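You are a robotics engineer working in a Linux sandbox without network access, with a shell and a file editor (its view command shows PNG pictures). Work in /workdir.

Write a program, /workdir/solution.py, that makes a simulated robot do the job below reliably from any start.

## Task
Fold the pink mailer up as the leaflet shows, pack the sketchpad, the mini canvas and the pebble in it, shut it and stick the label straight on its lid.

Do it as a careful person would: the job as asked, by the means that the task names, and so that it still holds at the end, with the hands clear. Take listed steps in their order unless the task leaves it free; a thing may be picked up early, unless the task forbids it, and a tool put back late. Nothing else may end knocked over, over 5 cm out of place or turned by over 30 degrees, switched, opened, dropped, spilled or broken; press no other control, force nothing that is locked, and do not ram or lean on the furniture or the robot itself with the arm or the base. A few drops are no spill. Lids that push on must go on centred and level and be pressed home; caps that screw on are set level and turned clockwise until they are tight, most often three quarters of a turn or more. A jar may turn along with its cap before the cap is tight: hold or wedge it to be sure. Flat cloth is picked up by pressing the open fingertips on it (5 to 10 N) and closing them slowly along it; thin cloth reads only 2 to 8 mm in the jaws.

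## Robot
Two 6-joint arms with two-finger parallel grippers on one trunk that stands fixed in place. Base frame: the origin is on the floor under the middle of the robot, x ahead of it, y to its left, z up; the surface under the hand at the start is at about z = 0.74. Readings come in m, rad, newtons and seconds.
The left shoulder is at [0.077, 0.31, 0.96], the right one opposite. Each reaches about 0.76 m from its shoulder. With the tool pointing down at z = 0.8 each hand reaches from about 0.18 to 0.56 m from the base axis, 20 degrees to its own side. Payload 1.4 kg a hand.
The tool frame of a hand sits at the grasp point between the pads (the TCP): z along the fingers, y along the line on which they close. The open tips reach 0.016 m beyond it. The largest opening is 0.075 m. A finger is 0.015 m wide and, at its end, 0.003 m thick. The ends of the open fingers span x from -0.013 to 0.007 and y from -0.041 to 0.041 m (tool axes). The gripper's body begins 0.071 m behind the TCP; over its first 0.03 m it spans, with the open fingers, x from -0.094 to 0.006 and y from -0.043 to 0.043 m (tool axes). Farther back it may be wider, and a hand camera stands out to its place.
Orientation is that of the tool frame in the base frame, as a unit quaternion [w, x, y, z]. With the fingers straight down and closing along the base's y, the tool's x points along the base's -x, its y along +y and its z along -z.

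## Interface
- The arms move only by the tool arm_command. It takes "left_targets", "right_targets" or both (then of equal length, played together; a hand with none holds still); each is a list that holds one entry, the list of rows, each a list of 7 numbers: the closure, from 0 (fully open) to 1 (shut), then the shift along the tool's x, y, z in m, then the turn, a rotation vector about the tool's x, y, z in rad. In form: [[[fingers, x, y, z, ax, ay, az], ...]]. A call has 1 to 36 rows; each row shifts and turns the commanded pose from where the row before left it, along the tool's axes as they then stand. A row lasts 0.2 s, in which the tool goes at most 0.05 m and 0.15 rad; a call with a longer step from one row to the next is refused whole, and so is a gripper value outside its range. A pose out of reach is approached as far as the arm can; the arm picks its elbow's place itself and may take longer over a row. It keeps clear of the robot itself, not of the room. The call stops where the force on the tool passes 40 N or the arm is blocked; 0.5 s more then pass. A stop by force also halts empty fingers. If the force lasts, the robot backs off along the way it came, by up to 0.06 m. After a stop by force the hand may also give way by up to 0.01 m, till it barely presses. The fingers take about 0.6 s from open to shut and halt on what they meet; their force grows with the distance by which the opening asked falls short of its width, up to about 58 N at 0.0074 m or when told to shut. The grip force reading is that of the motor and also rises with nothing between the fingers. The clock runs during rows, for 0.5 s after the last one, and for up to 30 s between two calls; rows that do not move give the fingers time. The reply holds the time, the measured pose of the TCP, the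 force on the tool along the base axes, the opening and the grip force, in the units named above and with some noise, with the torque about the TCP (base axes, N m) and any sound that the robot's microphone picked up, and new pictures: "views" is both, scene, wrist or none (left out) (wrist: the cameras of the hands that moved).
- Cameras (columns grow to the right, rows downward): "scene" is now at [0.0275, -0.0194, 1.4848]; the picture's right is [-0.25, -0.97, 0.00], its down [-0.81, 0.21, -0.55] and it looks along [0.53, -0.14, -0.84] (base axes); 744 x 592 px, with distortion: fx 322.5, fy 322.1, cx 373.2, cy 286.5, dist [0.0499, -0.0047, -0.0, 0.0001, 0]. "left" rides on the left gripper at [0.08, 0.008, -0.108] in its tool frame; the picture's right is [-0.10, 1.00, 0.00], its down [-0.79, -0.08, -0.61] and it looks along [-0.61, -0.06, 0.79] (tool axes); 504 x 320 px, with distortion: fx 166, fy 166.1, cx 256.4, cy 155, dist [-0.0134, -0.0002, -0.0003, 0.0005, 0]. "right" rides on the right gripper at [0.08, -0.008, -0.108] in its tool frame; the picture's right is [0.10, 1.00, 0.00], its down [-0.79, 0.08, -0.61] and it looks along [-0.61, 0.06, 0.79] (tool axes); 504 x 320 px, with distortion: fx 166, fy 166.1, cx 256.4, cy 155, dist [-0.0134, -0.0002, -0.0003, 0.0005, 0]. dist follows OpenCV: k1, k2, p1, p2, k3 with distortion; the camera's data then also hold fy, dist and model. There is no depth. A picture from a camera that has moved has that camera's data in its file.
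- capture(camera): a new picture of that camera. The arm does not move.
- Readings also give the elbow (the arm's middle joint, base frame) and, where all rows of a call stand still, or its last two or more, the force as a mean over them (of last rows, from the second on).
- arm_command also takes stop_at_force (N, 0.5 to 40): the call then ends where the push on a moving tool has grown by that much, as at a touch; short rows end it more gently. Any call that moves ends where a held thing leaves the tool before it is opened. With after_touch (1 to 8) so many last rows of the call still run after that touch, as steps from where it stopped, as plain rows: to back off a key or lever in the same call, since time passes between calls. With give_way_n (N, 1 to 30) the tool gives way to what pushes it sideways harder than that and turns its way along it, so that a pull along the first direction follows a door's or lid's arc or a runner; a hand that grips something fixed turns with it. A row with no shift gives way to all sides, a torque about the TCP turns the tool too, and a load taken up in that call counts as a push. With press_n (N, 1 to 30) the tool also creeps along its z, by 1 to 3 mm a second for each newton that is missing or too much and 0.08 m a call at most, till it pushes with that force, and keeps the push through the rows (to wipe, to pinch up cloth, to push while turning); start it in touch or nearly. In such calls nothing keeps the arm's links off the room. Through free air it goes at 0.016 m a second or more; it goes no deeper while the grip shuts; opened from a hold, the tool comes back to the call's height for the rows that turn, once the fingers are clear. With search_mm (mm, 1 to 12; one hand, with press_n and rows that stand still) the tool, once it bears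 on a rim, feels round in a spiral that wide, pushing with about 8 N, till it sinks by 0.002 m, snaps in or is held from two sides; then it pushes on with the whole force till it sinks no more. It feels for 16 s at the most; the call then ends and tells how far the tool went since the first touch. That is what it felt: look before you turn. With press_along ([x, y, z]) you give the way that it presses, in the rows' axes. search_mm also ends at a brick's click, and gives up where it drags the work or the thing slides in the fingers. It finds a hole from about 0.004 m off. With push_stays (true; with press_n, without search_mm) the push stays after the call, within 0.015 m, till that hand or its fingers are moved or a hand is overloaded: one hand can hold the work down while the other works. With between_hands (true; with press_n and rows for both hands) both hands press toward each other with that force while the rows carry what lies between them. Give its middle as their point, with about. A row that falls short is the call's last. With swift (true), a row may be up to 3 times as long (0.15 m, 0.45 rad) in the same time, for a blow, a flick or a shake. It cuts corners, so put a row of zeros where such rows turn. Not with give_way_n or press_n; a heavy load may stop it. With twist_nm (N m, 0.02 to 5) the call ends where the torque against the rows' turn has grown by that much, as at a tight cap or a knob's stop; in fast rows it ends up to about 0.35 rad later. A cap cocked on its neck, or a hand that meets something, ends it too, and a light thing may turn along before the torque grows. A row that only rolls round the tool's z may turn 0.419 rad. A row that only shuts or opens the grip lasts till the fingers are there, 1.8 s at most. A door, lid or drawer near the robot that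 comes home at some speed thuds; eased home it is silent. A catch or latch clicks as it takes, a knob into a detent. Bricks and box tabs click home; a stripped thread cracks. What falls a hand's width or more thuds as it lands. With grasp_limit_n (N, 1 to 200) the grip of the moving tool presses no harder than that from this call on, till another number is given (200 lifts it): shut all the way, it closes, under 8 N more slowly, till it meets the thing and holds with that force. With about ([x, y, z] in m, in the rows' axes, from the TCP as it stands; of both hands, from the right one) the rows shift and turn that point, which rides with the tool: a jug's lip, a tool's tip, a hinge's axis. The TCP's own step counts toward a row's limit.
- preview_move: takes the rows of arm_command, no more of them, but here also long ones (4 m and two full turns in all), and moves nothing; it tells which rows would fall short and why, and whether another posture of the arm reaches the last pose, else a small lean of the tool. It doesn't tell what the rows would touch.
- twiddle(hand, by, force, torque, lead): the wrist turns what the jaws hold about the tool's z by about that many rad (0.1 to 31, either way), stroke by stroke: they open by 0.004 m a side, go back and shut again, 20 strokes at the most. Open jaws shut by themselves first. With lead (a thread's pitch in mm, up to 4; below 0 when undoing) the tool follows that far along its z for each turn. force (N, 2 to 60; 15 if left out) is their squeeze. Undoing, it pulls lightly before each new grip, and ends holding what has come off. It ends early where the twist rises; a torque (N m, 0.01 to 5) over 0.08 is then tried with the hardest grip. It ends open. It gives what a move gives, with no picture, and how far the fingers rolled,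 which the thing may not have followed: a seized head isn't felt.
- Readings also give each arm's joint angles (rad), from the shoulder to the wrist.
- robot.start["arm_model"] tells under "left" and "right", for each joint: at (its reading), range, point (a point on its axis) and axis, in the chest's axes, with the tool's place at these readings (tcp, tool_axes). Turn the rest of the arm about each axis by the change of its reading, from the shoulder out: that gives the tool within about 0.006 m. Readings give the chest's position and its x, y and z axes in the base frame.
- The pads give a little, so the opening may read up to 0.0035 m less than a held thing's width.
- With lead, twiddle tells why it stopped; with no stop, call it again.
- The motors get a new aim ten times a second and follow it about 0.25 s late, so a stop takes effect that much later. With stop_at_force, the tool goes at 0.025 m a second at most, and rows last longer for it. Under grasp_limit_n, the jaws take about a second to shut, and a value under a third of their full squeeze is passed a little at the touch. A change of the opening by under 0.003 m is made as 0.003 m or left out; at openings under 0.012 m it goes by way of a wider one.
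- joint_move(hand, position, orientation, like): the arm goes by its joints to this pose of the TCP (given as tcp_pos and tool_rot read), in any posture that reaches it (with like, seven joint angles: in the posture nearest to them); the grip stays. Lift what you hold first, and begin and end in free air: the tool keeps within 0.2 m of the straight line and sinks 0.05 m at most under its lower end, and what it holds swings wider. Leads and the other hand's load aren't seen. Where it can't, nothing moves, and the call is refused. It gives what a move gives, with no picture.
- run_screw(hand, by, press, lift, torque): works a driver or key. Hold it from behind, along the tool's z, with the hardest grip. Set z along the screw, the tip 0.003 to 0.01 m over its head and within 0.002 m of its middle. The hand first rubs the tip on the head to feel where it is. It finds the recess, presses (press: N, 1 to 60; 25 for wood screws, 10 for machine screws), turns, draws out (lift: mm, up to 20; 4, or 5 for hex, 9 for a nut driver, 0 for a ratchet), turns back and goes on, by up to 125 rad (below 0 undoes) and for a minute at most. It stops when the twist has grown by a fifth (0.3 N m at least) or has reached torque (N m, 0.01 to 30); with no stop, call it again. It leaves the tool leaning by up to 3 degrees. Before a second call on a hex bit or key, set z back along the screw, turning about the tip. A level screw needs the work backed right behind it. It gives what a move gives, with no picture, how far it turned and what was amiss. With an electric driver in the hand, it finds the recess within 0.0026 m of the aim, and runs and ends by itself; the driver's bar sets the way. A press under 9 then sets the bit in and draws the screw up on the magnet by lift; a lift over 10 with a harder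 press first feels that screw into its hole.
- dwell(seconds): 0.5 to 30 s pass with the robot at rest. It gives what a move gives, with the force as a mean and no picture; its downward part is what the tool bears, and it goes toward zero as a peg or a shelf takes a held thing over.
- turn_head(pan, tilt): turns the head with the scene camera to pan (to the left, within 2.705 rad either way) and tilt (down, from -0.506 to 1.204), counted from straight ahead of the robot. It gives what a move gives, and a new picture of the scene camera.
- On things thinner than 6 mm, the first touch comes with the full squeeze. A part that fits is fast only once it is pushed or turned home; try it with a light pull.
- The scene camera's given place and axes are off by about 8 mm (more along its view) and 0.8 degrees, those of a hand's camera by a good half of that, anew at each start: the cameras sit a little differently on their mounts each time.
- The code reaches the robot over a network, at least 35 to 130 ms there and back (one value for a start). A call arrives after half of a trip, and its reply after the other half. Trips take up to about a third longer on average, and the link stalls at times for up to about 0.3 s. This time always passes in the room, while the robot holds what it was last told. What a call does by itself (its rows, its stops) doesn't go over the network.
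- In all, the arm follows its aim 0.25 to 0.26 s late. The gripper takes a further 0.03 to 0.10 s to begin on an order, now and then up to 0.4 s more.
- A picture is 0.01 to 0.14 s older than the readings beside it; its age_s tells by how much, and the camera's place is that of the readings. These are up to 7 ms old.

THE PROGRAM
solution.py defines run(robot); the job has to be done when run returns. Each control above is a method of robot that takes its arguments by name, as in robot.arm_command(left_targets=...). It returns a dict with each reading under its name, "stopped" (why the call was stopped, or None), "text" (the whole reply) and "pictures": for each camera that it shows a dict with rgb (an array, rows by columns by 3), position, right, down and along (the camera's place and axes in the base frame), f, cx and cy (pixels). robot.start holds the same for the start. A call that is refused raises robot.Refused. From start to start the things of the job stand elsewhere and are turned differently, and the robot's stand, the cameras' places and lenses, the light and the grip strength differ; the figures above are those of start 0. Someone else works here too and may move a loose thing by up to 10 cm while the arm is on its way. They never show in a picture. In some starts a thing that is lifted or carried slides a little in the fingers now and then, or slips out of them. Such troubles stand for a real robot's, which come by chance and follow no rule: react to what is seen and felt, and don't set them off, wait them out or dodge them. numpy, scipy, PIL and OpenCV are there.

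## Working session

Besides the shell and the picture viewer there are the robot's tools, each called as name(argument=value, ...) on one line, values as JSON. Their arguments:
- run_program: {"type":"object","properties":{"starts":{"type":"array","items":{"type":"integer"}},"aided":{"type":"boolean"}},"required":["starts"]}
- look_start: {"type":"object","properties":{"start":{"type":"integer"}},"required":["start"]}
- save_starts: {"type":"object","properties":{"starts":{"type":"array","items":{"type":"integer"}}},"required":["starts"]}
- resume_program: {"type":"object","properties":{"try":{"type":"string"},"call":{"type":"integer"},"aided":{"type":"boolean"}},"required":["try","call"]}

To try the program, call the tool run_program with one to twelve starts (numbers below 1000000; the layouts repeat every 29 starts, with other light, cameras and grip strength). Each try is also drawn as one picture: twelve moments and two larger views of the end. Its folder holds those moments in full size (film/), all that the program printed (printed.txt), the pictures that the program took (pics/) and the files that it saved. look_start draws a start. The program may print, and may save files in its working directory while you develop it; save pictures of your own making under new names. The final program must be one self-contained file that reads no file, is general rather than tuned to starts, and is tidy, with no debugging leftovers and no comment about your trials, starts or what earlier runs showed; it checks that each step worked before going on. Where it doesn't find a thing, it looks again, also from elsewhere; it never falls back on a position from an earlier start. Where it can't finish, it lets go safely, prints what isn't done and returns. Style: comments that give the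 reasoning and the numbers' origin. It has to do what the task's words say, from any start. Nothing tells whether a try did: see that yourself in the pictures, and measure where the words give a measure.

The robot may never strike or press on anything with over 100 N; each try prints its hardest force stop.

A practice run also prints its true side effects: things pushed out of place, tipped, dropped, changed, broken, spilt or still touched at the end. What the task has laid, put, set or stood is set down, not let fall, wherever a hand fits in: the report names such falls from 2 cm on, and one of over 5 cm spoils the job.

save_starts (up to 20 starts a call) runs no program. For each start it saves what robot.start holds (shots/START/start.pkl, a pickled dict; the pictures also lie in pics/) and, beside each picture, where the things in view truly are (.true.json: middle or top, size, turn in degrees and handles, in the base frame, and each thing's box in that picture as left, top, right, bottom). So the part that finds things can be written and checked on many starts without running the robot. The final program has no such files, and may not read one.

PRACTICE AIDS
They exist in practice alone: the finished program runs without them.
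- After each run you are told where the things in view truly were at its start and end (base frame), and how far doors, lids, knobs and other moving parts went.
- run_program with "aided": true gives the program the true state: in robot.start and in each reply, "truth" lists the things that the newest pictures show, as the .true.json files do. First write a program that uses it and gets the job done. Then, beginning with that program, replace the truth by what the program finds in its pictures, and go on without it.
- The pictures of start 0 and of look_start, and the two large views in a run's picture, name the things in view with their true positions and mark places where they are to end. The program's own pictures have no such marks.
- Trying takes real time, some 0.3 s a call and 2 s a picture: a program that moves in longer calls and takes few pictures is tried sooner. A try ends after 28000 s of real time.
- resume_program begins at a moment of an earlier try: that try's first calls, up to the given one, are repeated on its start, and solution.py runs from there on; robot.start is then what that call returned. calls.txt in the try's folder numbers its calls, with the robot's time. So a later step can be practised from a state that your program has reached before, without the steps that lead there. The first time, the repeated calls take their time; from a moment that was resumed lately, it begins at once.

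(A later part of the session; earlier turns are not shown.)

```bash
cd /workdir && ls && wc -l src/*.py
```

```text
__pycache__
an1.py
an2.py
an3.py
an4.py
avg.npy
cams.pkl
chart.png
coll.pkl
d.sh
dry
dry.py
dryall.sh
e.py
ed.py
exp.py
exp_030.py
exp_051.py
f10.py
f11.py
f2.py
f3.py
f4.py
f5.py
f6.py
f7.py
f8.py
f9.py
feas.py
fits.pkl
gen_prev.py
lab.py
last.py
lg.sh
log.txt
m1.png
m2.png
marks.pkl
mk.py
montage.py
pics
prev.pkl
prev_data.py
rec.pkl
runs
shots
solution.py
src
src_050
src_064
src_067
start0
t1.py
t10.py
t2.py
t3.py
t4.py
t5.py
t6.py
t7.py
t8.py
t9.py
topview.py
trace.pkl
vis.py
   235 src/desk.py
   118 src/dev.py
   353 src/fold.py
   166 src/kin.py
   145 src/label.py
    96 src/main.py
   129 src/model.py
   425 src/motion.py
   156 src/pack.py
   193 src/place.py
   136 src/shut.py
   335 src/sight.py
  2487 total
```

```bash
cd /workdir && cat src/fold.py
```

```text
# ------------------------------------------------------------------------------------------- creasing the flat blank
#
# Every crease springs back, so each flap is first bent well past the angle at which it is needed. Flat card offers
# nothing to grip: a hand stands astride the crease, one fingertip pressing the panel beside it and the other on the
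# table beyond the flap, closes till it holds the flap by its edge, and rolls over the first fingertip.

EAR_LENGTH, INNER_LENGTH = .0557, .062


def astride(G, s, X, Y, pitch):
    """Makes waypoints for a hand astride the crease at (s X, Y): the inner fingertip u beyond it, the hand leaning inwards.

    The push acts at the inner fingertip, or with share 0 between the two.
    """
    def W(u, lean, gap, up=0, force=0, share=1, **pace):
        # A leaning finger touches with a corner, which lifts the middle of its end.
        Z = CARD + .003 * sin(max(lean, 0)) + .008 * abs(sin(pitch)) * cos(lean) + up
        w = way(G.box.frame, [s * (X + u), Y, Z], FRONT, (-s * lean, pitch), (-s, 0, 0), gap, push=downward(force), **pace)
        across = np.array([0, (share - 1) * w.at[1], 0])
        w.tip, w.at = w.tip @ pose(p=across), w.at + across
        return w

    G.need(G.desk.margin(apply(G.box.frame, [s * (X + .07), Y, 0])), .008, .025, "the table's edge")
    return W


def unhand(G, arm, W, lean):
    G.move(arm, W(-.004, lean - 5, OPEN, force=10), W(-.004, 15, OPEN, force=4), W(-.009, 0, OPEN, .008))


def first_stroke(G, arm, W, size, lean):
    """Lifts a flat flap. The jaws close by position, since friction at the pressed tips would stall a light grip."""
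    u = (size - OPEN) / 2 - .001
    G.move(arm, W(u, -4, OPEN, .015), W(u, -4, OPEN, speed=.04), W(u, -4, OPEN, force=16, share=0),
           W(-.004, -4, size + .004, force=18, share=.4, grip=size - .001, speed=.03, wait=2), squeeze=HARD)
    G.move(arm, W(-.003, -3, size + .002, force=20, grip=0, wait=2), squeeze=10)
    held = size if G.rehearsing else arm.opening
    G.move(arm, W(-.003, 8, held, force=20, grip=0, turn=.25), W(-.003, lean, held - .004, force=15, grip=0, turn=.5))
    unhand(G, arm, W, lean)


def lift_flap(G, arm, s, pitch):
    """Bends an inner side wall up a little, so that a finger can get under the side flap later."""
    # Between ears that stand, the gripper's body only fits if the fingers are near the front.
    W = astride(G, s, .1631, -.035 * (max(G.box.angle[ear(t, s)] for t in WALL) > 30), pitch)
    G.jump(arm, W(-.007, 0, OPEN, .075, wait=1))
    look(G, arm, loose={('inner', s): 3})
    G.box.expect({('inner', s): 6}, {('inner', s): 18})
    first_stroke(G, arm, W, INNER_LENGTH, 47)
    G.move(arm, W(-.009, 0, OPEN, .075, wait=1))
    check(G, arm, .006)


def raise_ear(G, arm, s, t, pitch):
    """Strokes an ear up till it slides between the pads, then bends it to about 145 degrees, after which it rests at 80."""
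    name, W = ear(t, s), astride(G, s, .09, t * .085, pitch)
    G.jump(arm, W(-.009, 0, OPEN, .075, wait=1))
    look(G, arm, loose={name: 5})
    G.box.expect({name: 8}, {name: 79}, {name: 55}, {name: 28})
    if G.box.angle[name] < 10:
        first_stroke(G, arm, W, EAR_LENGTH, 58)
    else:
        G.move(arm, W(-.009, 0, OPEN, .012))
    for stroke in range(1 if G.rehearsing else 4):
        G.move(arm, W(-.009, 0, OPEN, speed=.04), W(-.009, 0, OPEN, force=20),
               W(-.009, 0, .008 if stroke else .056, force=20, grip=0, speed=.03, wait=3), squeeze=9)
        held = .045 if G.rehearsing else arm.opening
        if held < .02:
            break
        G.move(arm, W(-.008, 0, held, force=20, grip=0), W(-.006, 58, held - .006, force=16, grip=0, turn=.55))
        by_its_faces = arm.opening < .01
        unhand(G, arm, W, 58)
        if by_its_faces:
            G.move(arm, W(-.009, 0, OPEN, speed=.04))
            break
    G.move(arm, W(-.003, 0, CARD, force=12, grip=0), W(-.003, 44, CARD, force=16, grip=0, turn=.5, wait=1), squeeze=HARD)
    G.move(arm, W(-.003, 22, .012, force=8), W(-.004, -5, .014, force=3), W(-.012, -5, .05, .006), W(-.012, -5, .05, .075, wait=1))
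    check(G, arm, .008)


def flat_jobs(box):
    """What is left to do on the flat blank: (step, its arguments after the arm), the side flaps first."""
    if max(box.angle['front'], box.angle['back']) > 12:
        return []
    flaps = [(lift_flap, (s,)) for s in (1, -1) if box.angle['inner', s] < 11 and not hooked(box, s)]
    return flaps + [(raise_ear, (s, t)) for s in (1, -1) for t in (1, -1) if box.angle[ear(t, s)] < 62]


def flat_job(G, step, where):
    G.do(step, [(arm, *where, pitch) for arm in G.arms[::-1] for pitch in PITCHES])


def crease_blank(G):
    """Does one of these jobs: where the blank lies, if there is room for it, or else after moving the blank."""
    jobs = flat_jobs(G.box)
    for job in jobs:
        if G.ease_of(flat_job, *job, floor=.6):
            return flat_job(G, *job)
    if max(G.box.angle[ear(t, s)] for t in WALL for s in WALL) > 55:
        return arrange(G, (.41, -.22, -90), lambda G: flat_job(G, *jobs[0]))
    G.do(flat_job, [job for job in jobs if job[0] is raise_ear])


# ------------------------------------------------------------------------------------------------------ the side flaps

def creased(box, s):
    return box.angle['top', s] + box.angle['inner', s] > 42


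def hooked(box, s):
    return box.angle['outer', s] > 32 or creased(box, s)


def on_outer(outer, r=.0632, off=0):
    """The point r up an outer wall that is raised by so many degrees, and off it outwards, in the terms of at_side."""
    return [0, CARD / 2] + r * np.array([-cos(outer), sin(outer)]) - off * np.array([sin(outer), cos(outer)])


def hold_base(G, arm, X, Y, lean):
    def W(up, **pace):
        return way(G.box.frame, [X, Y, .004 + up], FRONT, lean, gap=0, **pace)

    G.jump(arm, W(.09))
    G.move(arm, W(.015 + .09 * sin(G.box.angle['base'])), W(0, speed=.04), W(0, push=downward(16)))
    G.box.bend({'base': 0})
    arm.let_go = lambda: G.move(arm, W(.005), W(.09))


def hook_flap(G, arm, s, pitch):
    """Gets a finger under the side flap's lifted edge and swings the flap up past upright; it then rests at 44 degrees."""
    def W(u, Z, lean, **pace):
        return way(G.box.frame, [s * (.0931 + u), 0, Z + .008 * abs(sin(pitch))], FRONT, (s * lean, pitch), (s, 0, 0), .035, **pace)

    G.jump(arm, W(.15, .075, 40, wait=1))
    look(G, arm, loose={('inner', s): 4, ('outer', s): 3})
    G.box.expect({('outer', s): 7, ('inner', s): 4}, {('outer', s): 43}, {('outer', s): 22})
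    arc = [W(*polar(.108, a) + (0, CARD / 2), 40 - a / 8, push=(-2 * s * sin(a), 0, 2 * cos(a)), speed=.1) for a in range(12, 109, 12)]
    G.move(arm, W(.15, .015, 40), W(.145, .008, 40, speed=.05), W(.11, .008, 40, speed=.06), *arc,
           W(.02, .115, 25, speed=.1), W(.06, .13, 30), W(.11, .14, 35, wait=1))
    check(G, arm)


def crease_top(G, arm, s, pitch, lean):
    """Breaks the crease at the top of an outer wall. It is the stiffer of the two there and would stay straight in the roll.

    The jaws slide down over the inner wall and grip right up to that crease, so that a turn of the hand bends it alone.
    """
    W = at_side(G.box, s, -.03, pitch)

    def V(outer, slope, gap, out=0, force=0, **pace):
        middle, across = on_outer(outer) + out * np.array([-cos(slope), sin(slope)]), polar(gap / 2, 90 - slope)
        return W(middle + across, middle - across, force, share=.5, **pace)

    outer = G.box.angle['outer', s]
    G.jump(arm, V(outer, outer + 12, .045, .09, wait=1))
    look(G, arm, loose={('outer', s): 4, ('inner', s): 4})
    outer = G.box.angle['outer', s]
    G.box.expect({('outer', s): 8, ('top', s): 6, ('inner', s): 6}, {('outer', s): 20, ('top', s): 48, ('inner', s): 16},
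                 {('outer', s): 10, ('top', s): 5, ('inner', s): 30})
    G.move(arm, V(outer, outer + 10, .045, .04), V(outer, outer + 8, .036, .012, speed=.08, wait=1))
    G.move(arm, G.trimmed(arm, V(outer, outer + 6, .036, -.001, speed=.04)))
    G.clasp(arm, 0, 30)
    G.move(arm, *[V(outer + u * (12 - outer), outer + 6 + u * (84 + lean - outer), CARD, -.001 * (1 - u), 5 * u, grip=0, turn=.5)
                  for u in (.25, .5, .75, 1)])
    G.say('bend', arm)  #dev
    G.move(arm, V(24, 108, CARD, force=3, grip=0), V(24, 92, CARD, grip=0, turn=.5), V(24, 92, .035), V(24, 80, .04, .1, wait=1),
           squeeze=HARD)
    check(G, arm, .008)


def hook_left(G):
    G.do(hold_base, [(G.right, X, 0, (lean, pitch)) for X, lean in ((.04, 15), (.065, 30)) for pitch in PITCHES[:4]])
    G.do(hook_flap, [(G.left, -1, pitch) for pitch in PITCHES])
    G.release(G.right)


def crease_side(G, s, arms):
    G.do(crease_top, [(arm, s, pitch, lean) for arm in arms for lean in (32, 26) for pitch in (-8, -15, -22, -30)])


# ------------------------------------------------------------------------------------------- the front and back walls

def raise_wall(G, arm, s, t, first, last, keep):
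    """Bends a wall up by its ear in strokes, in each of which the hand's pitch goes from first to last.

    With keep, the hand stays on the ear with the wall upright; else the wall is left resting at about 35 degrees.
    """
    box, name, W = G.box, WALL[t], functools.partial(on_ear, G.box, s, t)
    loose = {name: 6, ear(t, s): 6}

    def V(angle, *height_and_jaws, **pace):
        return W(angle, first - t * (angle - start), *height_and_jaws, **pace)

    G.jump(arm, W(box.angle[name], -5, .06, True, wait=1))
    look(G, arm, loose=loose)
    G.move(arm, W(box.angle[name], first / 2, .035, True))
    for stroke in range(5):
        start = box.angle[name]
        bend = min(98, start + abs(last - first))
        # The card lags the hand by some 4 degrees, and the lid's weight takes 4 from where the back wall rests.
        rest = max(start, rest_after(bend - 4) - 4 * (t > 0))
        box.expect(loose, {name: rest})
        G.move(arm, V(start, 0, True, speed=.08), V(start, wait=1))
        confirm_grip(G, arm, 'the ear')
        final = keep and bend > 88
        if final:
            # The other hand has kept the blank from rocking between the strokes, and has to be gone before this one.
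            G.release(G.other(arm))
            G.park(G.other(arm))
        G.move(arm, *[V(a, push=downward(6), turn=.5) for a in np.linspace(start, bend, 5)[1:]])
        G.say('stroke', arm)  #dev
        if final:
            G.need(bend, 85, 96, 'the strokes are too short')
            box.bend({name: bend - 6})
            arm.let_go = lambda: G.move(arm, V(bend - 4), V(bend - 4, 0, True), V(bend - 4, .05, True), W(90, -25, .1, True))
            return
        G.move(arm, *[V(a, push=downward(3)) for a in np.linspace(bend, rest + 2, 3)[1:]], V(rest), V(rest, 0, True))
        box.bend({name: rest})
        if not keep and (rest > 33 or stroke == 3):
            G.need(rest, 22, 33, 'the strokes are too short')
            G.move(arm, V(rest, .03, True), W(rest, -5, .06, True, wait=1))
            return check(G, arm, .006)
        sight(G, arm, loose=loose)
    raise Trouble('the back wall does not come upright')


def hold_ear(G, arm, s, pitch):
    """Takes the upright back wall over by its other ear."""
    def W(wall, *height_and_jaws, **pace):
        return on_ear(G.box, s, 1, wall, pitch + 90 - wall, *height_and_jaws, **pace)

    G.jump(arm, W(90, .07, True, wait=1))
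    # The ear has come down on the side flap, and has either pressed that flat or been turned in by it.
    look(G, arm, loose={'front': 3, 'back': 4, ear(1, s): 6, ('outer', s): 5, 'lid': 3},
         guesses=[{('outer', s): 2, ear(1, -s): 88}, {ear(1, s): 85, ear(1, -s): 88}])
    wall = G.box.angle['back']
    G.move(arm, W(wall, .03, True), W(wall, 0, True, speed=.08), W(wall, wait=1))
    confirm_grip(G, arm, 'the ear')
    G.move(arm, W(95, push=downward(12)))
    G.box.bend({'back': 91})
    arm.let_go = lambda: G.move(arm, W(91), W(91, 0, True), W(91, .09, True))


def capture(G, arm, s, tilt):
    """Holds both walls upright with one hand, its fingertips on the top edges of the two ears of one side.

    One fingertip presses on the front ear's edge towards the wall's crease, so that it doesn't slip, and drags the front
    wall up; then the other one lands on the back ear.
    """
    box = G.box

    def edge(t, wall):
        out = .024 * cos(box.angle[ear(t, s)]) * np.interp(wall, (70, 92), (1, .4))
        return np.r_[s * (.0905 + out), on_wall(t, wall, .024, .061)]

    def W(a, b, **pace):
        return pair(box.frame, a, b, (s, 0, 0), (s * tilt, 0), **pace)

    def V(wall, off=0, force=0, up=0, **pace):
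        # The fingertip is 21 degrees ahead of the wall, as seen from the crease.
        radial, onward = np.r_[0, polar(1, 159 - wall)], np.r_[0, polar(1, 69 - wall)]
        p = edge(-1, wall) + off * radial + up * UP
        return W(p, p + np.r_[0, polar(gap, 8)], push=.08 * max(0, wall - start) * onward - force * radial, **pace)

    gap, start = length(edge(1, 92) - edge(-1, 92)), box.angle['front']
    G.jump(arm, V(start, .012, up=.03, wait=1))
    look(G, arm, loose={'front': 4, 'back': 3, ear(-1, s): 4, ear(1, s): 4})
    start = box.angle['front']
    G.move(arm, V(start, .012), V(start, speed=.04), V(start, force=4, speed=.03), V(start + 15, force=7, speed=.05),
           *[V(wall, force=8, speed=.06) for wall in np.linspace(start + 15, 92, 4)[1:]])
    G.say('one', arm)  #dev
    # A finger that has missed the edge sinks by as much as it was to push.
    if not G.rehearsing and arm.lag[2] < -.006 and not FAKE:
        raise Trouble('the finger has slipped off the front ear')
    a, b = edge(-1, 92), edge(1, 92)
    G.move(arm, W(a, b, share=.2, push=(0, 2, -14), turn=.3), W(a, b, share=.5, push=downward(20), grip=gap - .005))
    box.bend({'front': 90, 'back': 90, **{ear(t, side): 86 if side == s else 81 for t in WALL for side in WALL}})
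    arm.let_go = lambda: withdraw(G, arm, OPEN, .08)


def roll_side(G, arm, s, pitch, lean):
    """Raises an outer wall, rolls the inner one over the ears, and presses on the ridge till the tabs click."""
    box, W = G.box, at_side(G.box, s, -.015, pitch, max(0, -14 - pitch))
    flap = ('outer', s), ('top', s), ('inner', s)

    def inner_tip(p, gap, lean, *push, **pace):
        return W(p, p - polar(gap, lean), *push, **pace)

    def outer_tip(q, gap, lean, *push, **pace):
        return W(q + polar(gap, lean), q, *push, **pace)

    def under(outer, off=0, force=0, **pace):
        # While the wall is flatter than the fingers, their side lifts its upper edge; later their tips push on its face.
        tilt = np.interp(outer, (30, 100), (lean, 25))
        normal = min(tilt, 90 - outer)
        inwards, Z = on_outer(outer) + polar(.013, normal - 90) - polar(.005 + off, normal)
        return inner_tip((inwards, max(Z, .006)), .001, tilt, force, outer - 90, grip=0, **pace)

    def ridge(Z, *push, **pace):
        return W([.007, Z], [.005, Z], *push, share=.5, grip=0, **pace)

    G.jump(arm, inner_tip((-.09, .085), .04, lean, wait=1))
    look(G, arm, loose={'front': 4, 'back': 4, flap[0]: 6, flap[1]: 4, flap[2]: 4})
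    if min(box.angle['front'], box.angle['back']) < 80:
        raise Trouble('the walls have fallen back')
    box.expect(dict.fromkeys(flap, 8), dict.fromkeys(flap, 90), dict(zip(flap, (45, 55, 45))), dict(zip(flap, (45, 50, 15))))
    # The shut fingers lift the outer wall from below and bend it past upright, so that it comes to rest half up.
    start = min(box.angle[flap[0]], 45)
    G.move(arm, inner_tip((-.088, .045), .001, lean), under(start, .014, speed=.08), under(start, .004, speed=.04),
           *[under(outer, force=3, speed=.08) for outer in np.linspace(start, 102, 6)[1:]],
           under(70), under(45, .002), inner_tip((-.06, .05), .001, lean), inner_tip((-.045, .072), .04, 42, wait=1))
    G.say('rest', arm)  #dev
    # One finger now pushes the outer wall up and the other one the inner wall over; the hand turns upright and goes down.
    G.move(arm, outer_tip(on_outer(50, .056, .006), .04, 42, 2, 20, speed=.08), outer_tip(on_outer(70, .052, .002), .04, 40, 4, 10, speed=.08),
           outer_tip(on_outer(90, .05, .0015), .036, 35, 5, 20, speed=.08), outer_tip(on_outer(90, .044, .002), .036, 14, 4, 60, speed=.08),
           outer_tip(on_outer(90, .03, .002), .036, 0, 3, 90, speed=.08), outer_tip(on_outer(90, .016, .002), .036, 0, speed=.08),
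           W([.0083, .016], [-.0015, .016], share=.8, grip=0, wait=3))
    G.say('shut', arm)  #dev
    G.move(arm, W([.016, .016], [-.004, .016], share=.5, wait=1), W([.016, .082], [-.004, .082], share=.5), ridge(.082, wait=1),
           ridge(.069, speed=.03), ridge(.068, 20, wait=2), ridge(.069), ridge(.09), W([.02, .12], [-.02, .12], share=.5, wait=1))
    check(G, arm)
    if G.rehearsing or 'click' in G.heard or FAKE:
        box.locked = (*box.locked, s)
        box.bend(dict.fromkeys((*flap, ear(-1, s), ear(1, s), 'front', 'back'), 90))


def raise_front(G):
    G.do(raise_wall, [(G.right, 1, -1, first, last, False) for first, last in ((-35, 25), (-30, 25), (-25, 25), (-20, 25), (-25, 18))])


def lock_left(G):
    """The walls only stay up once a side is locked, so the right hand keeps them up while the left one rolls its side."""
    left, right = G.arms
    G.do(hold_base, [(left, -.015, -.025, (-12, pitch)) for pitch in (-27, -33)])
    G.do(raise_wall, [(right, 1, 1, first, -42, True) for first in (25, 20, 15)])
    G.do(hold_ear, [(left, -1, pitch) for pitch in (-33, -38, -43)])
    G.do(capture, [(right, 1, tilt) for tilt in (0, 6, 12)])
    for _ in range(2):
        G.do(roll_side, [(left, -1, pitch, lean) for lean in (44, 32) for pitch in (-18, -25, -32, -38)])
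        if -1 in G.box.locked:
            return G.release(right)
    raise Trouble('the left side has not clicked')


def lock_right(G):
    if not hooked(G.box, 1):
        G.do(hook_flap, [(G.right, 1, pitch) for pitch in (-16, -8, -24, 0)])
    if hooked(G.box, 1) and not creased(G.box, 1):
        crease_side(G, 1, [G.right])
    if creased(G.box, 1):
        G.do(roll_side, [(G.right, 1, pitch, lean) for lean in (44, 32) for pitch in (-22, -30, -15)])
```

```bash
cd /workdir && cat src/kin.py src/model.py
```

```text
"""Folds the pink mailer, packs it, shuts it and labels it.

Lengths are in m and forces in N. Angles of the task are in degrees, those of joints in rad.

The mailer's frame has its origin under the middle of the base, X along the long side to the right, Y towards the lid
and Z up. s is -1 for its left side and 1 for its right, t is -1 for its front and 1 for its back.

Every step is a function of the rig that can also be rehearsed, that is, gone through on the model alone. That is how
a grip, a lean of the hand or a place for the mailer is chosen: by rehearsing the choices and taking one with room
to spare. Pictures before each touch correct both the mailer's place and the arms' own errors; pictures after it give
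the creases' angles, and these decide which step comes next.
"""
import collections
import functools
import itertools
import math
import re

import cv2
import numpy as np
from scipy.spatial import cKDTree
from scipy.spatial.distance import cdist
from scipy.spatial.transform import Rotation


# ---------------------------------------------------------------------------------------------------------- geometry

UP = np.array([0., 0., 1.])


def sin(degrees):
    return math.sin(math.radians(degrees))


def cos(degrees):
    return math.cos(math.radians(degrees))


def polar(r, degrees):
    return np.array([r * cos(degrees), r * sin(degrees)])


def wrap(degrees, period=360):
    return (degrees + period / 2) % period - period / 2


def length(v):
    return math.sqrt(np.dot(v, v))


def unit(v):
    return np.asarray(v, float) / length(v)


def cross(a, b):
    return np.array([a[1] * b[2] - a[2] * b[1], a[2] * b[0] - a[0] * b[2], a[0] * b[1] - a[1] * b[0]])


def rot(vector):
    return cv2.Rodrigues(np.asarray(vector, float))[0]


def spin(degrees):
    return rot(math.radians(degrees) * UP)


def rotvec(R):
    return Rotation.from_matrix(R).as_rotvec()


def pose(R=None, p=(0, 0, 0)):
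    T = np.eye(4)
    if R is not None:
        T[:3, :3] = R
    T[:3, 3] = p
    return T


def inv(T):
    return pose(T[:3, :3].T, -T[:3, :3].T @ T[:3, 3])


def nudge(change):
    """The pose for a shift and a rotation vector."""
    return pose(rot(change[3:6]), change[:3])


def apply(T, points):
    return np.asarray(points, float) @ T[:3, :3].T + T[:3, 3]


def axes(z, x):
    """The rotation with that z axis whose x axis lies as near to x as it can."""
    z = unit(z)
    x = unit(np.asarray(x, float) - z * np.dot(x, z))
    return np.array([x, cross(z, x), z]).T


def heading_of(T):
    return math.degrees(math.atan2(T[1, 0], T[0, 0]))


def between(A, B, share):
    turn = rotvec(A[:3, :3].T @ B[:3, :3])
    return pose(A[:3, :3] @ rot(share * turn), A[:3, 3] + share * (B[:3, 3] - A[:3, 3]))


def steps(A, B, shift, turn):
    """Into how many steps of at most that shift and that turn (rad) the way from A to B has to be cut."""
    angle = math.acos(max(-1., min(1., ((A[:3, :3] * B[:3, :3]).sum() - 1) / 2)))
    return max(1, math.ceil(length(B[:3, 3] - A[:3, 3]) / shift - 1e-6), math.ceil(angle / turn - 1e-4))


# -------------------------------------------------------------------------------------------------------------- arms

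# The links and ranges of the arm_model in robot.start, without the third joint, which is fixed. A slew joint and three
# parallel pitch joints keep the arm in one upright plane, so that its angles for a pose can be had in closed form.
FOOT = np.array([.06, .3, .96])
SHOULDER, UPPER_ARM, FOREARM, CRANK, WRIST = .02, .264, .245, .06, .074
WRIST_TO_TCP = np.array([.044, 0, .166])
RANGES = np.array([[-2.583, 3.019], [-1.536, 2.06], [.035, 3.054], [-1.536, 1.536], [.035, 3.107], [-2.06, 2.06]])
STRAIGHT_ELBOW = math.atan2(CRANK, FOREARM)

Linkage = collections.namedtuple('Linkage', 'tool points axes')


def linkage(s, q):
    """The tool's pose, and a point and the axis of each joint, of the left (s = -1) or the right arm."""
    out = np.array([math.cos(s * q[0]), math.sin(s * q[0]), 0])
    across = np.array([-out[1], out[0], 0])

    def ahead(pitch):
        return math.sin(pitch) * out + math.cos(pitch) * UP

    foot = FOOT * [1, -s, 1]
    shoulder = foot + SHOULDER * out
    elbow = shoulder + UPPER_ARM * ahead(q[1])
    wrist = elbow + FOREARM * ahead(q[1] + q[2]) - CRANK * ahead(q[1] + q[2] + math.pi / 2)
    along, normal = ahead(q[1] + q[2] + q[3]), ahead(q[1] + q[2] + q[3] + math.pi / 2)
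    centre = wrist + WRIST * along
    z = s * math.cos(q[4]) * across + math.sin(q[4]) * along
    x = math.cos(q[5]) * normal + math.sin(s * q[5]) * cross(z, normal)
    R = np.array([x, cross(z, x), z]).T
    return Linkage(pose(R, centre + R @ WRIST_TO_TCP), np.array([foot, shoulder, elbow, wrist, centre, centre]),
                   np.array([s * UP, across, across, across, s * normal, s * z]))


def joints(s, T):
    """The angles for a pose of the tool, elbow up and wrist unflipped; beyond its reach the arm is straight."""
    x, z = T[:3, 0], T[:3, 2]
    centre = T[:3, 3] - T[:3, :3] @ WRIST_TO_TCP - FOOT * [1, -s, 1]
    slew = math.atan2(centre[1], centre[0])
    out = np.array([math.cos(slew), math.sin(slew), 0])
    pitch = math.atan2(z @ out, z[2]) % (2 * math.pi)
    r, h = centre @ out - SHOULDER - WRIST * math.sin(pitch), centre[2] - WRIST * math.cos(pitch)
    fore = math.hypot(FOREARM, CRANK)
    bend = math.acos(max(-1., min(1., (r * r + h * h - UPPER_ARM ** 2 - fore ** 2) / (2 * UPPER_ARM * fore))))
    lift = math.atan2(r, h) - math.atan2(fore * math.sin(bend), UPPER_ARM + fore * math.cos(bend))
    normal = math.cos(pitch) * out - math.sin(pitch) * UP
    return np.array([s * slew, lift, bend + STRAIGHT_ELBOW, pitch - lift - bend - STRAIGHT_ELBOW,
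                     math.acos(s * (z[1] * out[0] - z[0] * out[1])), s * math.atan2(x @ cross(z, normal), x @ normal)])


def jacobian(links, point):
    """How a point of the hand shifts (rows 0 to 2) and the hand turns (rows 3 to 5) with each joint."""
    return np.vstack([cross(links.axes.T, (point - links.points).T), links.axes.T])


# -------------------------------------------------------------------------------------------------------- the mailer

TABLE = .74
CARD = .003
WALL = {-1: 'front', 1: 'back'}


def ear(t, s):
    return WALL[t] + ' ear', s


def panels():
    """The flat blank in mm, as measured in close pictures of it.

    name: (parent, a point of the crease, the way the panel extends from it, its cut edges as chains of points)
    The base has an angle too: the lid's weight rocks it up about its back crease when the back wall is part way up.
    """
    def mirrored(chain):
        return [(-x, y) for x, y in chain[::-1]]

    def corners(*points):
        return [[p] for p in points]

    front = [(90, -122)] + [(10 * cos(a), -122 + 10 * sin(a)) for a in (0, 30, 60)]
    tuck = [(77.5, 236.6)] + [(57.5 + 20 * cos(a), 275 + 20 * sin(a)) for a in (0, 22.5, 45, 67.5, 90)]
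    blank = {'base': (None, (0, 59), (0, -1), corners((93.1, -59), (93.1, 59), (-93.1, 59), (-93.1, -59))),
             'front': ('base', (0, -59), (0, -1), [[(90, -59)], front + [(0, -112)] + mirrored(front), [(-90, -59)]]),
             'back': ('base', (0, 59), (0, 1), corners((90, 59), (90, 121.5), (-90, 121.5), (-90, 59))),
             'lid': ('back', (0, 121.5), (0, 1), corners((82, 121.5), (82, 236.6), (-82, 236.6), (-82, 121.5))),
             'tuck': ('lid', (0, 236.6), (0, 1), [tuck + mirrored(tuck)])}
    back_ear = [(90, 61), (145.7, 61), (145.7, 104), (122, 120), (90, 120)]
    wing = [(82, 125), (100, 133), (117, 146), (130, 160), (137, 174), (137, 212), (82, 230)]
    for s in (-1, 1):
        for name, parent, x, chains in [
                ('front ear', 'front', 90, [[(x, -y) for x, y in back_ear]]),
                ('back ear', 'back', 90, [back_ear]),
                ('outer', 'base', 93.1, [[(93.1, -60.5), (156.3, -60.5)], [(156.3, 60.5), (93.1, 60.5)]]),
                ('top', ('outer', s), 156.3, corners((156.3, -60.5), (163.1, -56), (163.1, 56), (156.3, 60.5))),
                ('inner', ('top', s), 163.1, [[(163.1, -56), (225.2, -54), (225.2, 54), (163.1, 56)]]),
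                ('wing', 'lid', 82, [wing])]:
            blank[name, s] = parent, (s * x, 0), (s, 0), [[(s * px, py) for px, py in chain] for chain in chains]
    return blank


PANELS = panels()
NAMES = list(PANELS)
OUTLINES = [np.vstack(chains) / 1000 for *_, chains in PANELS.values()]
SLOTS = [[(s * x, t * y) for x, y in ((85, 20), (85, 44), (88.5, 44), (88.5, 20), (85, 20))]
         for s in (-1, 1) for t in (-1, 1)]


def inside(points, outline):
    """Which of the points lie within the polygon (by counting crossings)."""
    a, b = outline, np.roll(outline, 1, axis=0)
    x, y = points[:, :1], points[:, 1:2]
    passes = (a[:, 1] > y) != (b[:, 1] > y)
    return (passes & (x < a[:, 0] + (y - a[:, 1]) * (b[:, 0] - a[:, 0]) / (b[:, 1] - a[:, 1] + 1e-12))).sum(1) % 2 == 1


def around(outline, step):
    """Points along a polygon, at most a step apart."""
    return np.vstack([np.linspace(a, b, 1 + int(length(b - a) / step), endpoint=False)
                      for a, b in zip(outline, np.roll(outline, -1, axis=0))])


def spread_over(outline, step):
    """Points on a polygon's rim and within it, with z = 0."""
    lines = [np.arange(low + step, high - step / 2, step) for low, high in zip(outline.min(axis=0), outline.max(axis=0))]
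    grid = np.dstack(np.meshgrid(*lines)).reshape(-1, 2)
    return np.pad(np.vstack([around(outline, step), grid[inside(grid, outline)]]), ((0, 0), (0, 1)))


def rectangle(width, depth):
    return np.array([(1, 1), (-1, 1), (-1, -1), (1, -1)]) * [width / 2, depth / 2]


SURFACES = [spread_over(outline, .018) for outline in OUTLINES]


def panel_poses(angles):
    """The pose of each panel's middle plane in the mailer's frame, for the creases' angles in the order of NAMES."""
    poses = {}
    for (name, (parent, point, outward, _)), angle in zip(PANELS.items(), angles):
        R = rot(math.radians(angle) * np.array([outward[1], -outward[0], 0.]))
        p = np.array([*point, 0]) / 1000
        poses[name] = poses.get(parent, pose(p=[0, 0, CARD / 2])) @ pose(R, p - R @ p)
    return np.array(list(poses.values()))


def card_points(angles):
    return np.vstack([apply(T, points) for T, points in zip(panel_poses(angles), SURFACES)])


def on_table(x, y, yaw):
    return pose(spin(yaw), [x, y, TABLE])


def place_of(T):
    return np.array([T[0, 3], T[1, 3], heading_of(T)])


def rest_after(bend):
    """Where a crease springs back to: it is elastic up to 23 degrees and keeps two thirds of what goes beyond."""
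    return max(0, .68 * (bend - 23))


class Mailer:
    """What is known of the mailer: its place (x, y, heading of its X) and the angles of its creases."""

    def __init__(self, place):
        self.place, self.angle, self.locked = np.array(place, float), dict.fromkeys(NAMES, 0.), ()
        self.loose, self.guesses = {}, [{}]

    @property
    def frame(self):
        return on_table(*self.place)

    def bend(self, angles):
        self.angle = {**self.angle, **angles}

    def expect(self, loose, *guesses):
        """Notes which angles the coming move puts in doubt, and how it may leave them: as it should, or otherwise."""
        self.loose, self.guesses = loose, [*guesses, {name: self.angle[name] for name in loose}]

    def points(self, frame=None):
        return apply(self.frame if frame is None else frame, card_points(tuple(self.angle.values())))
```

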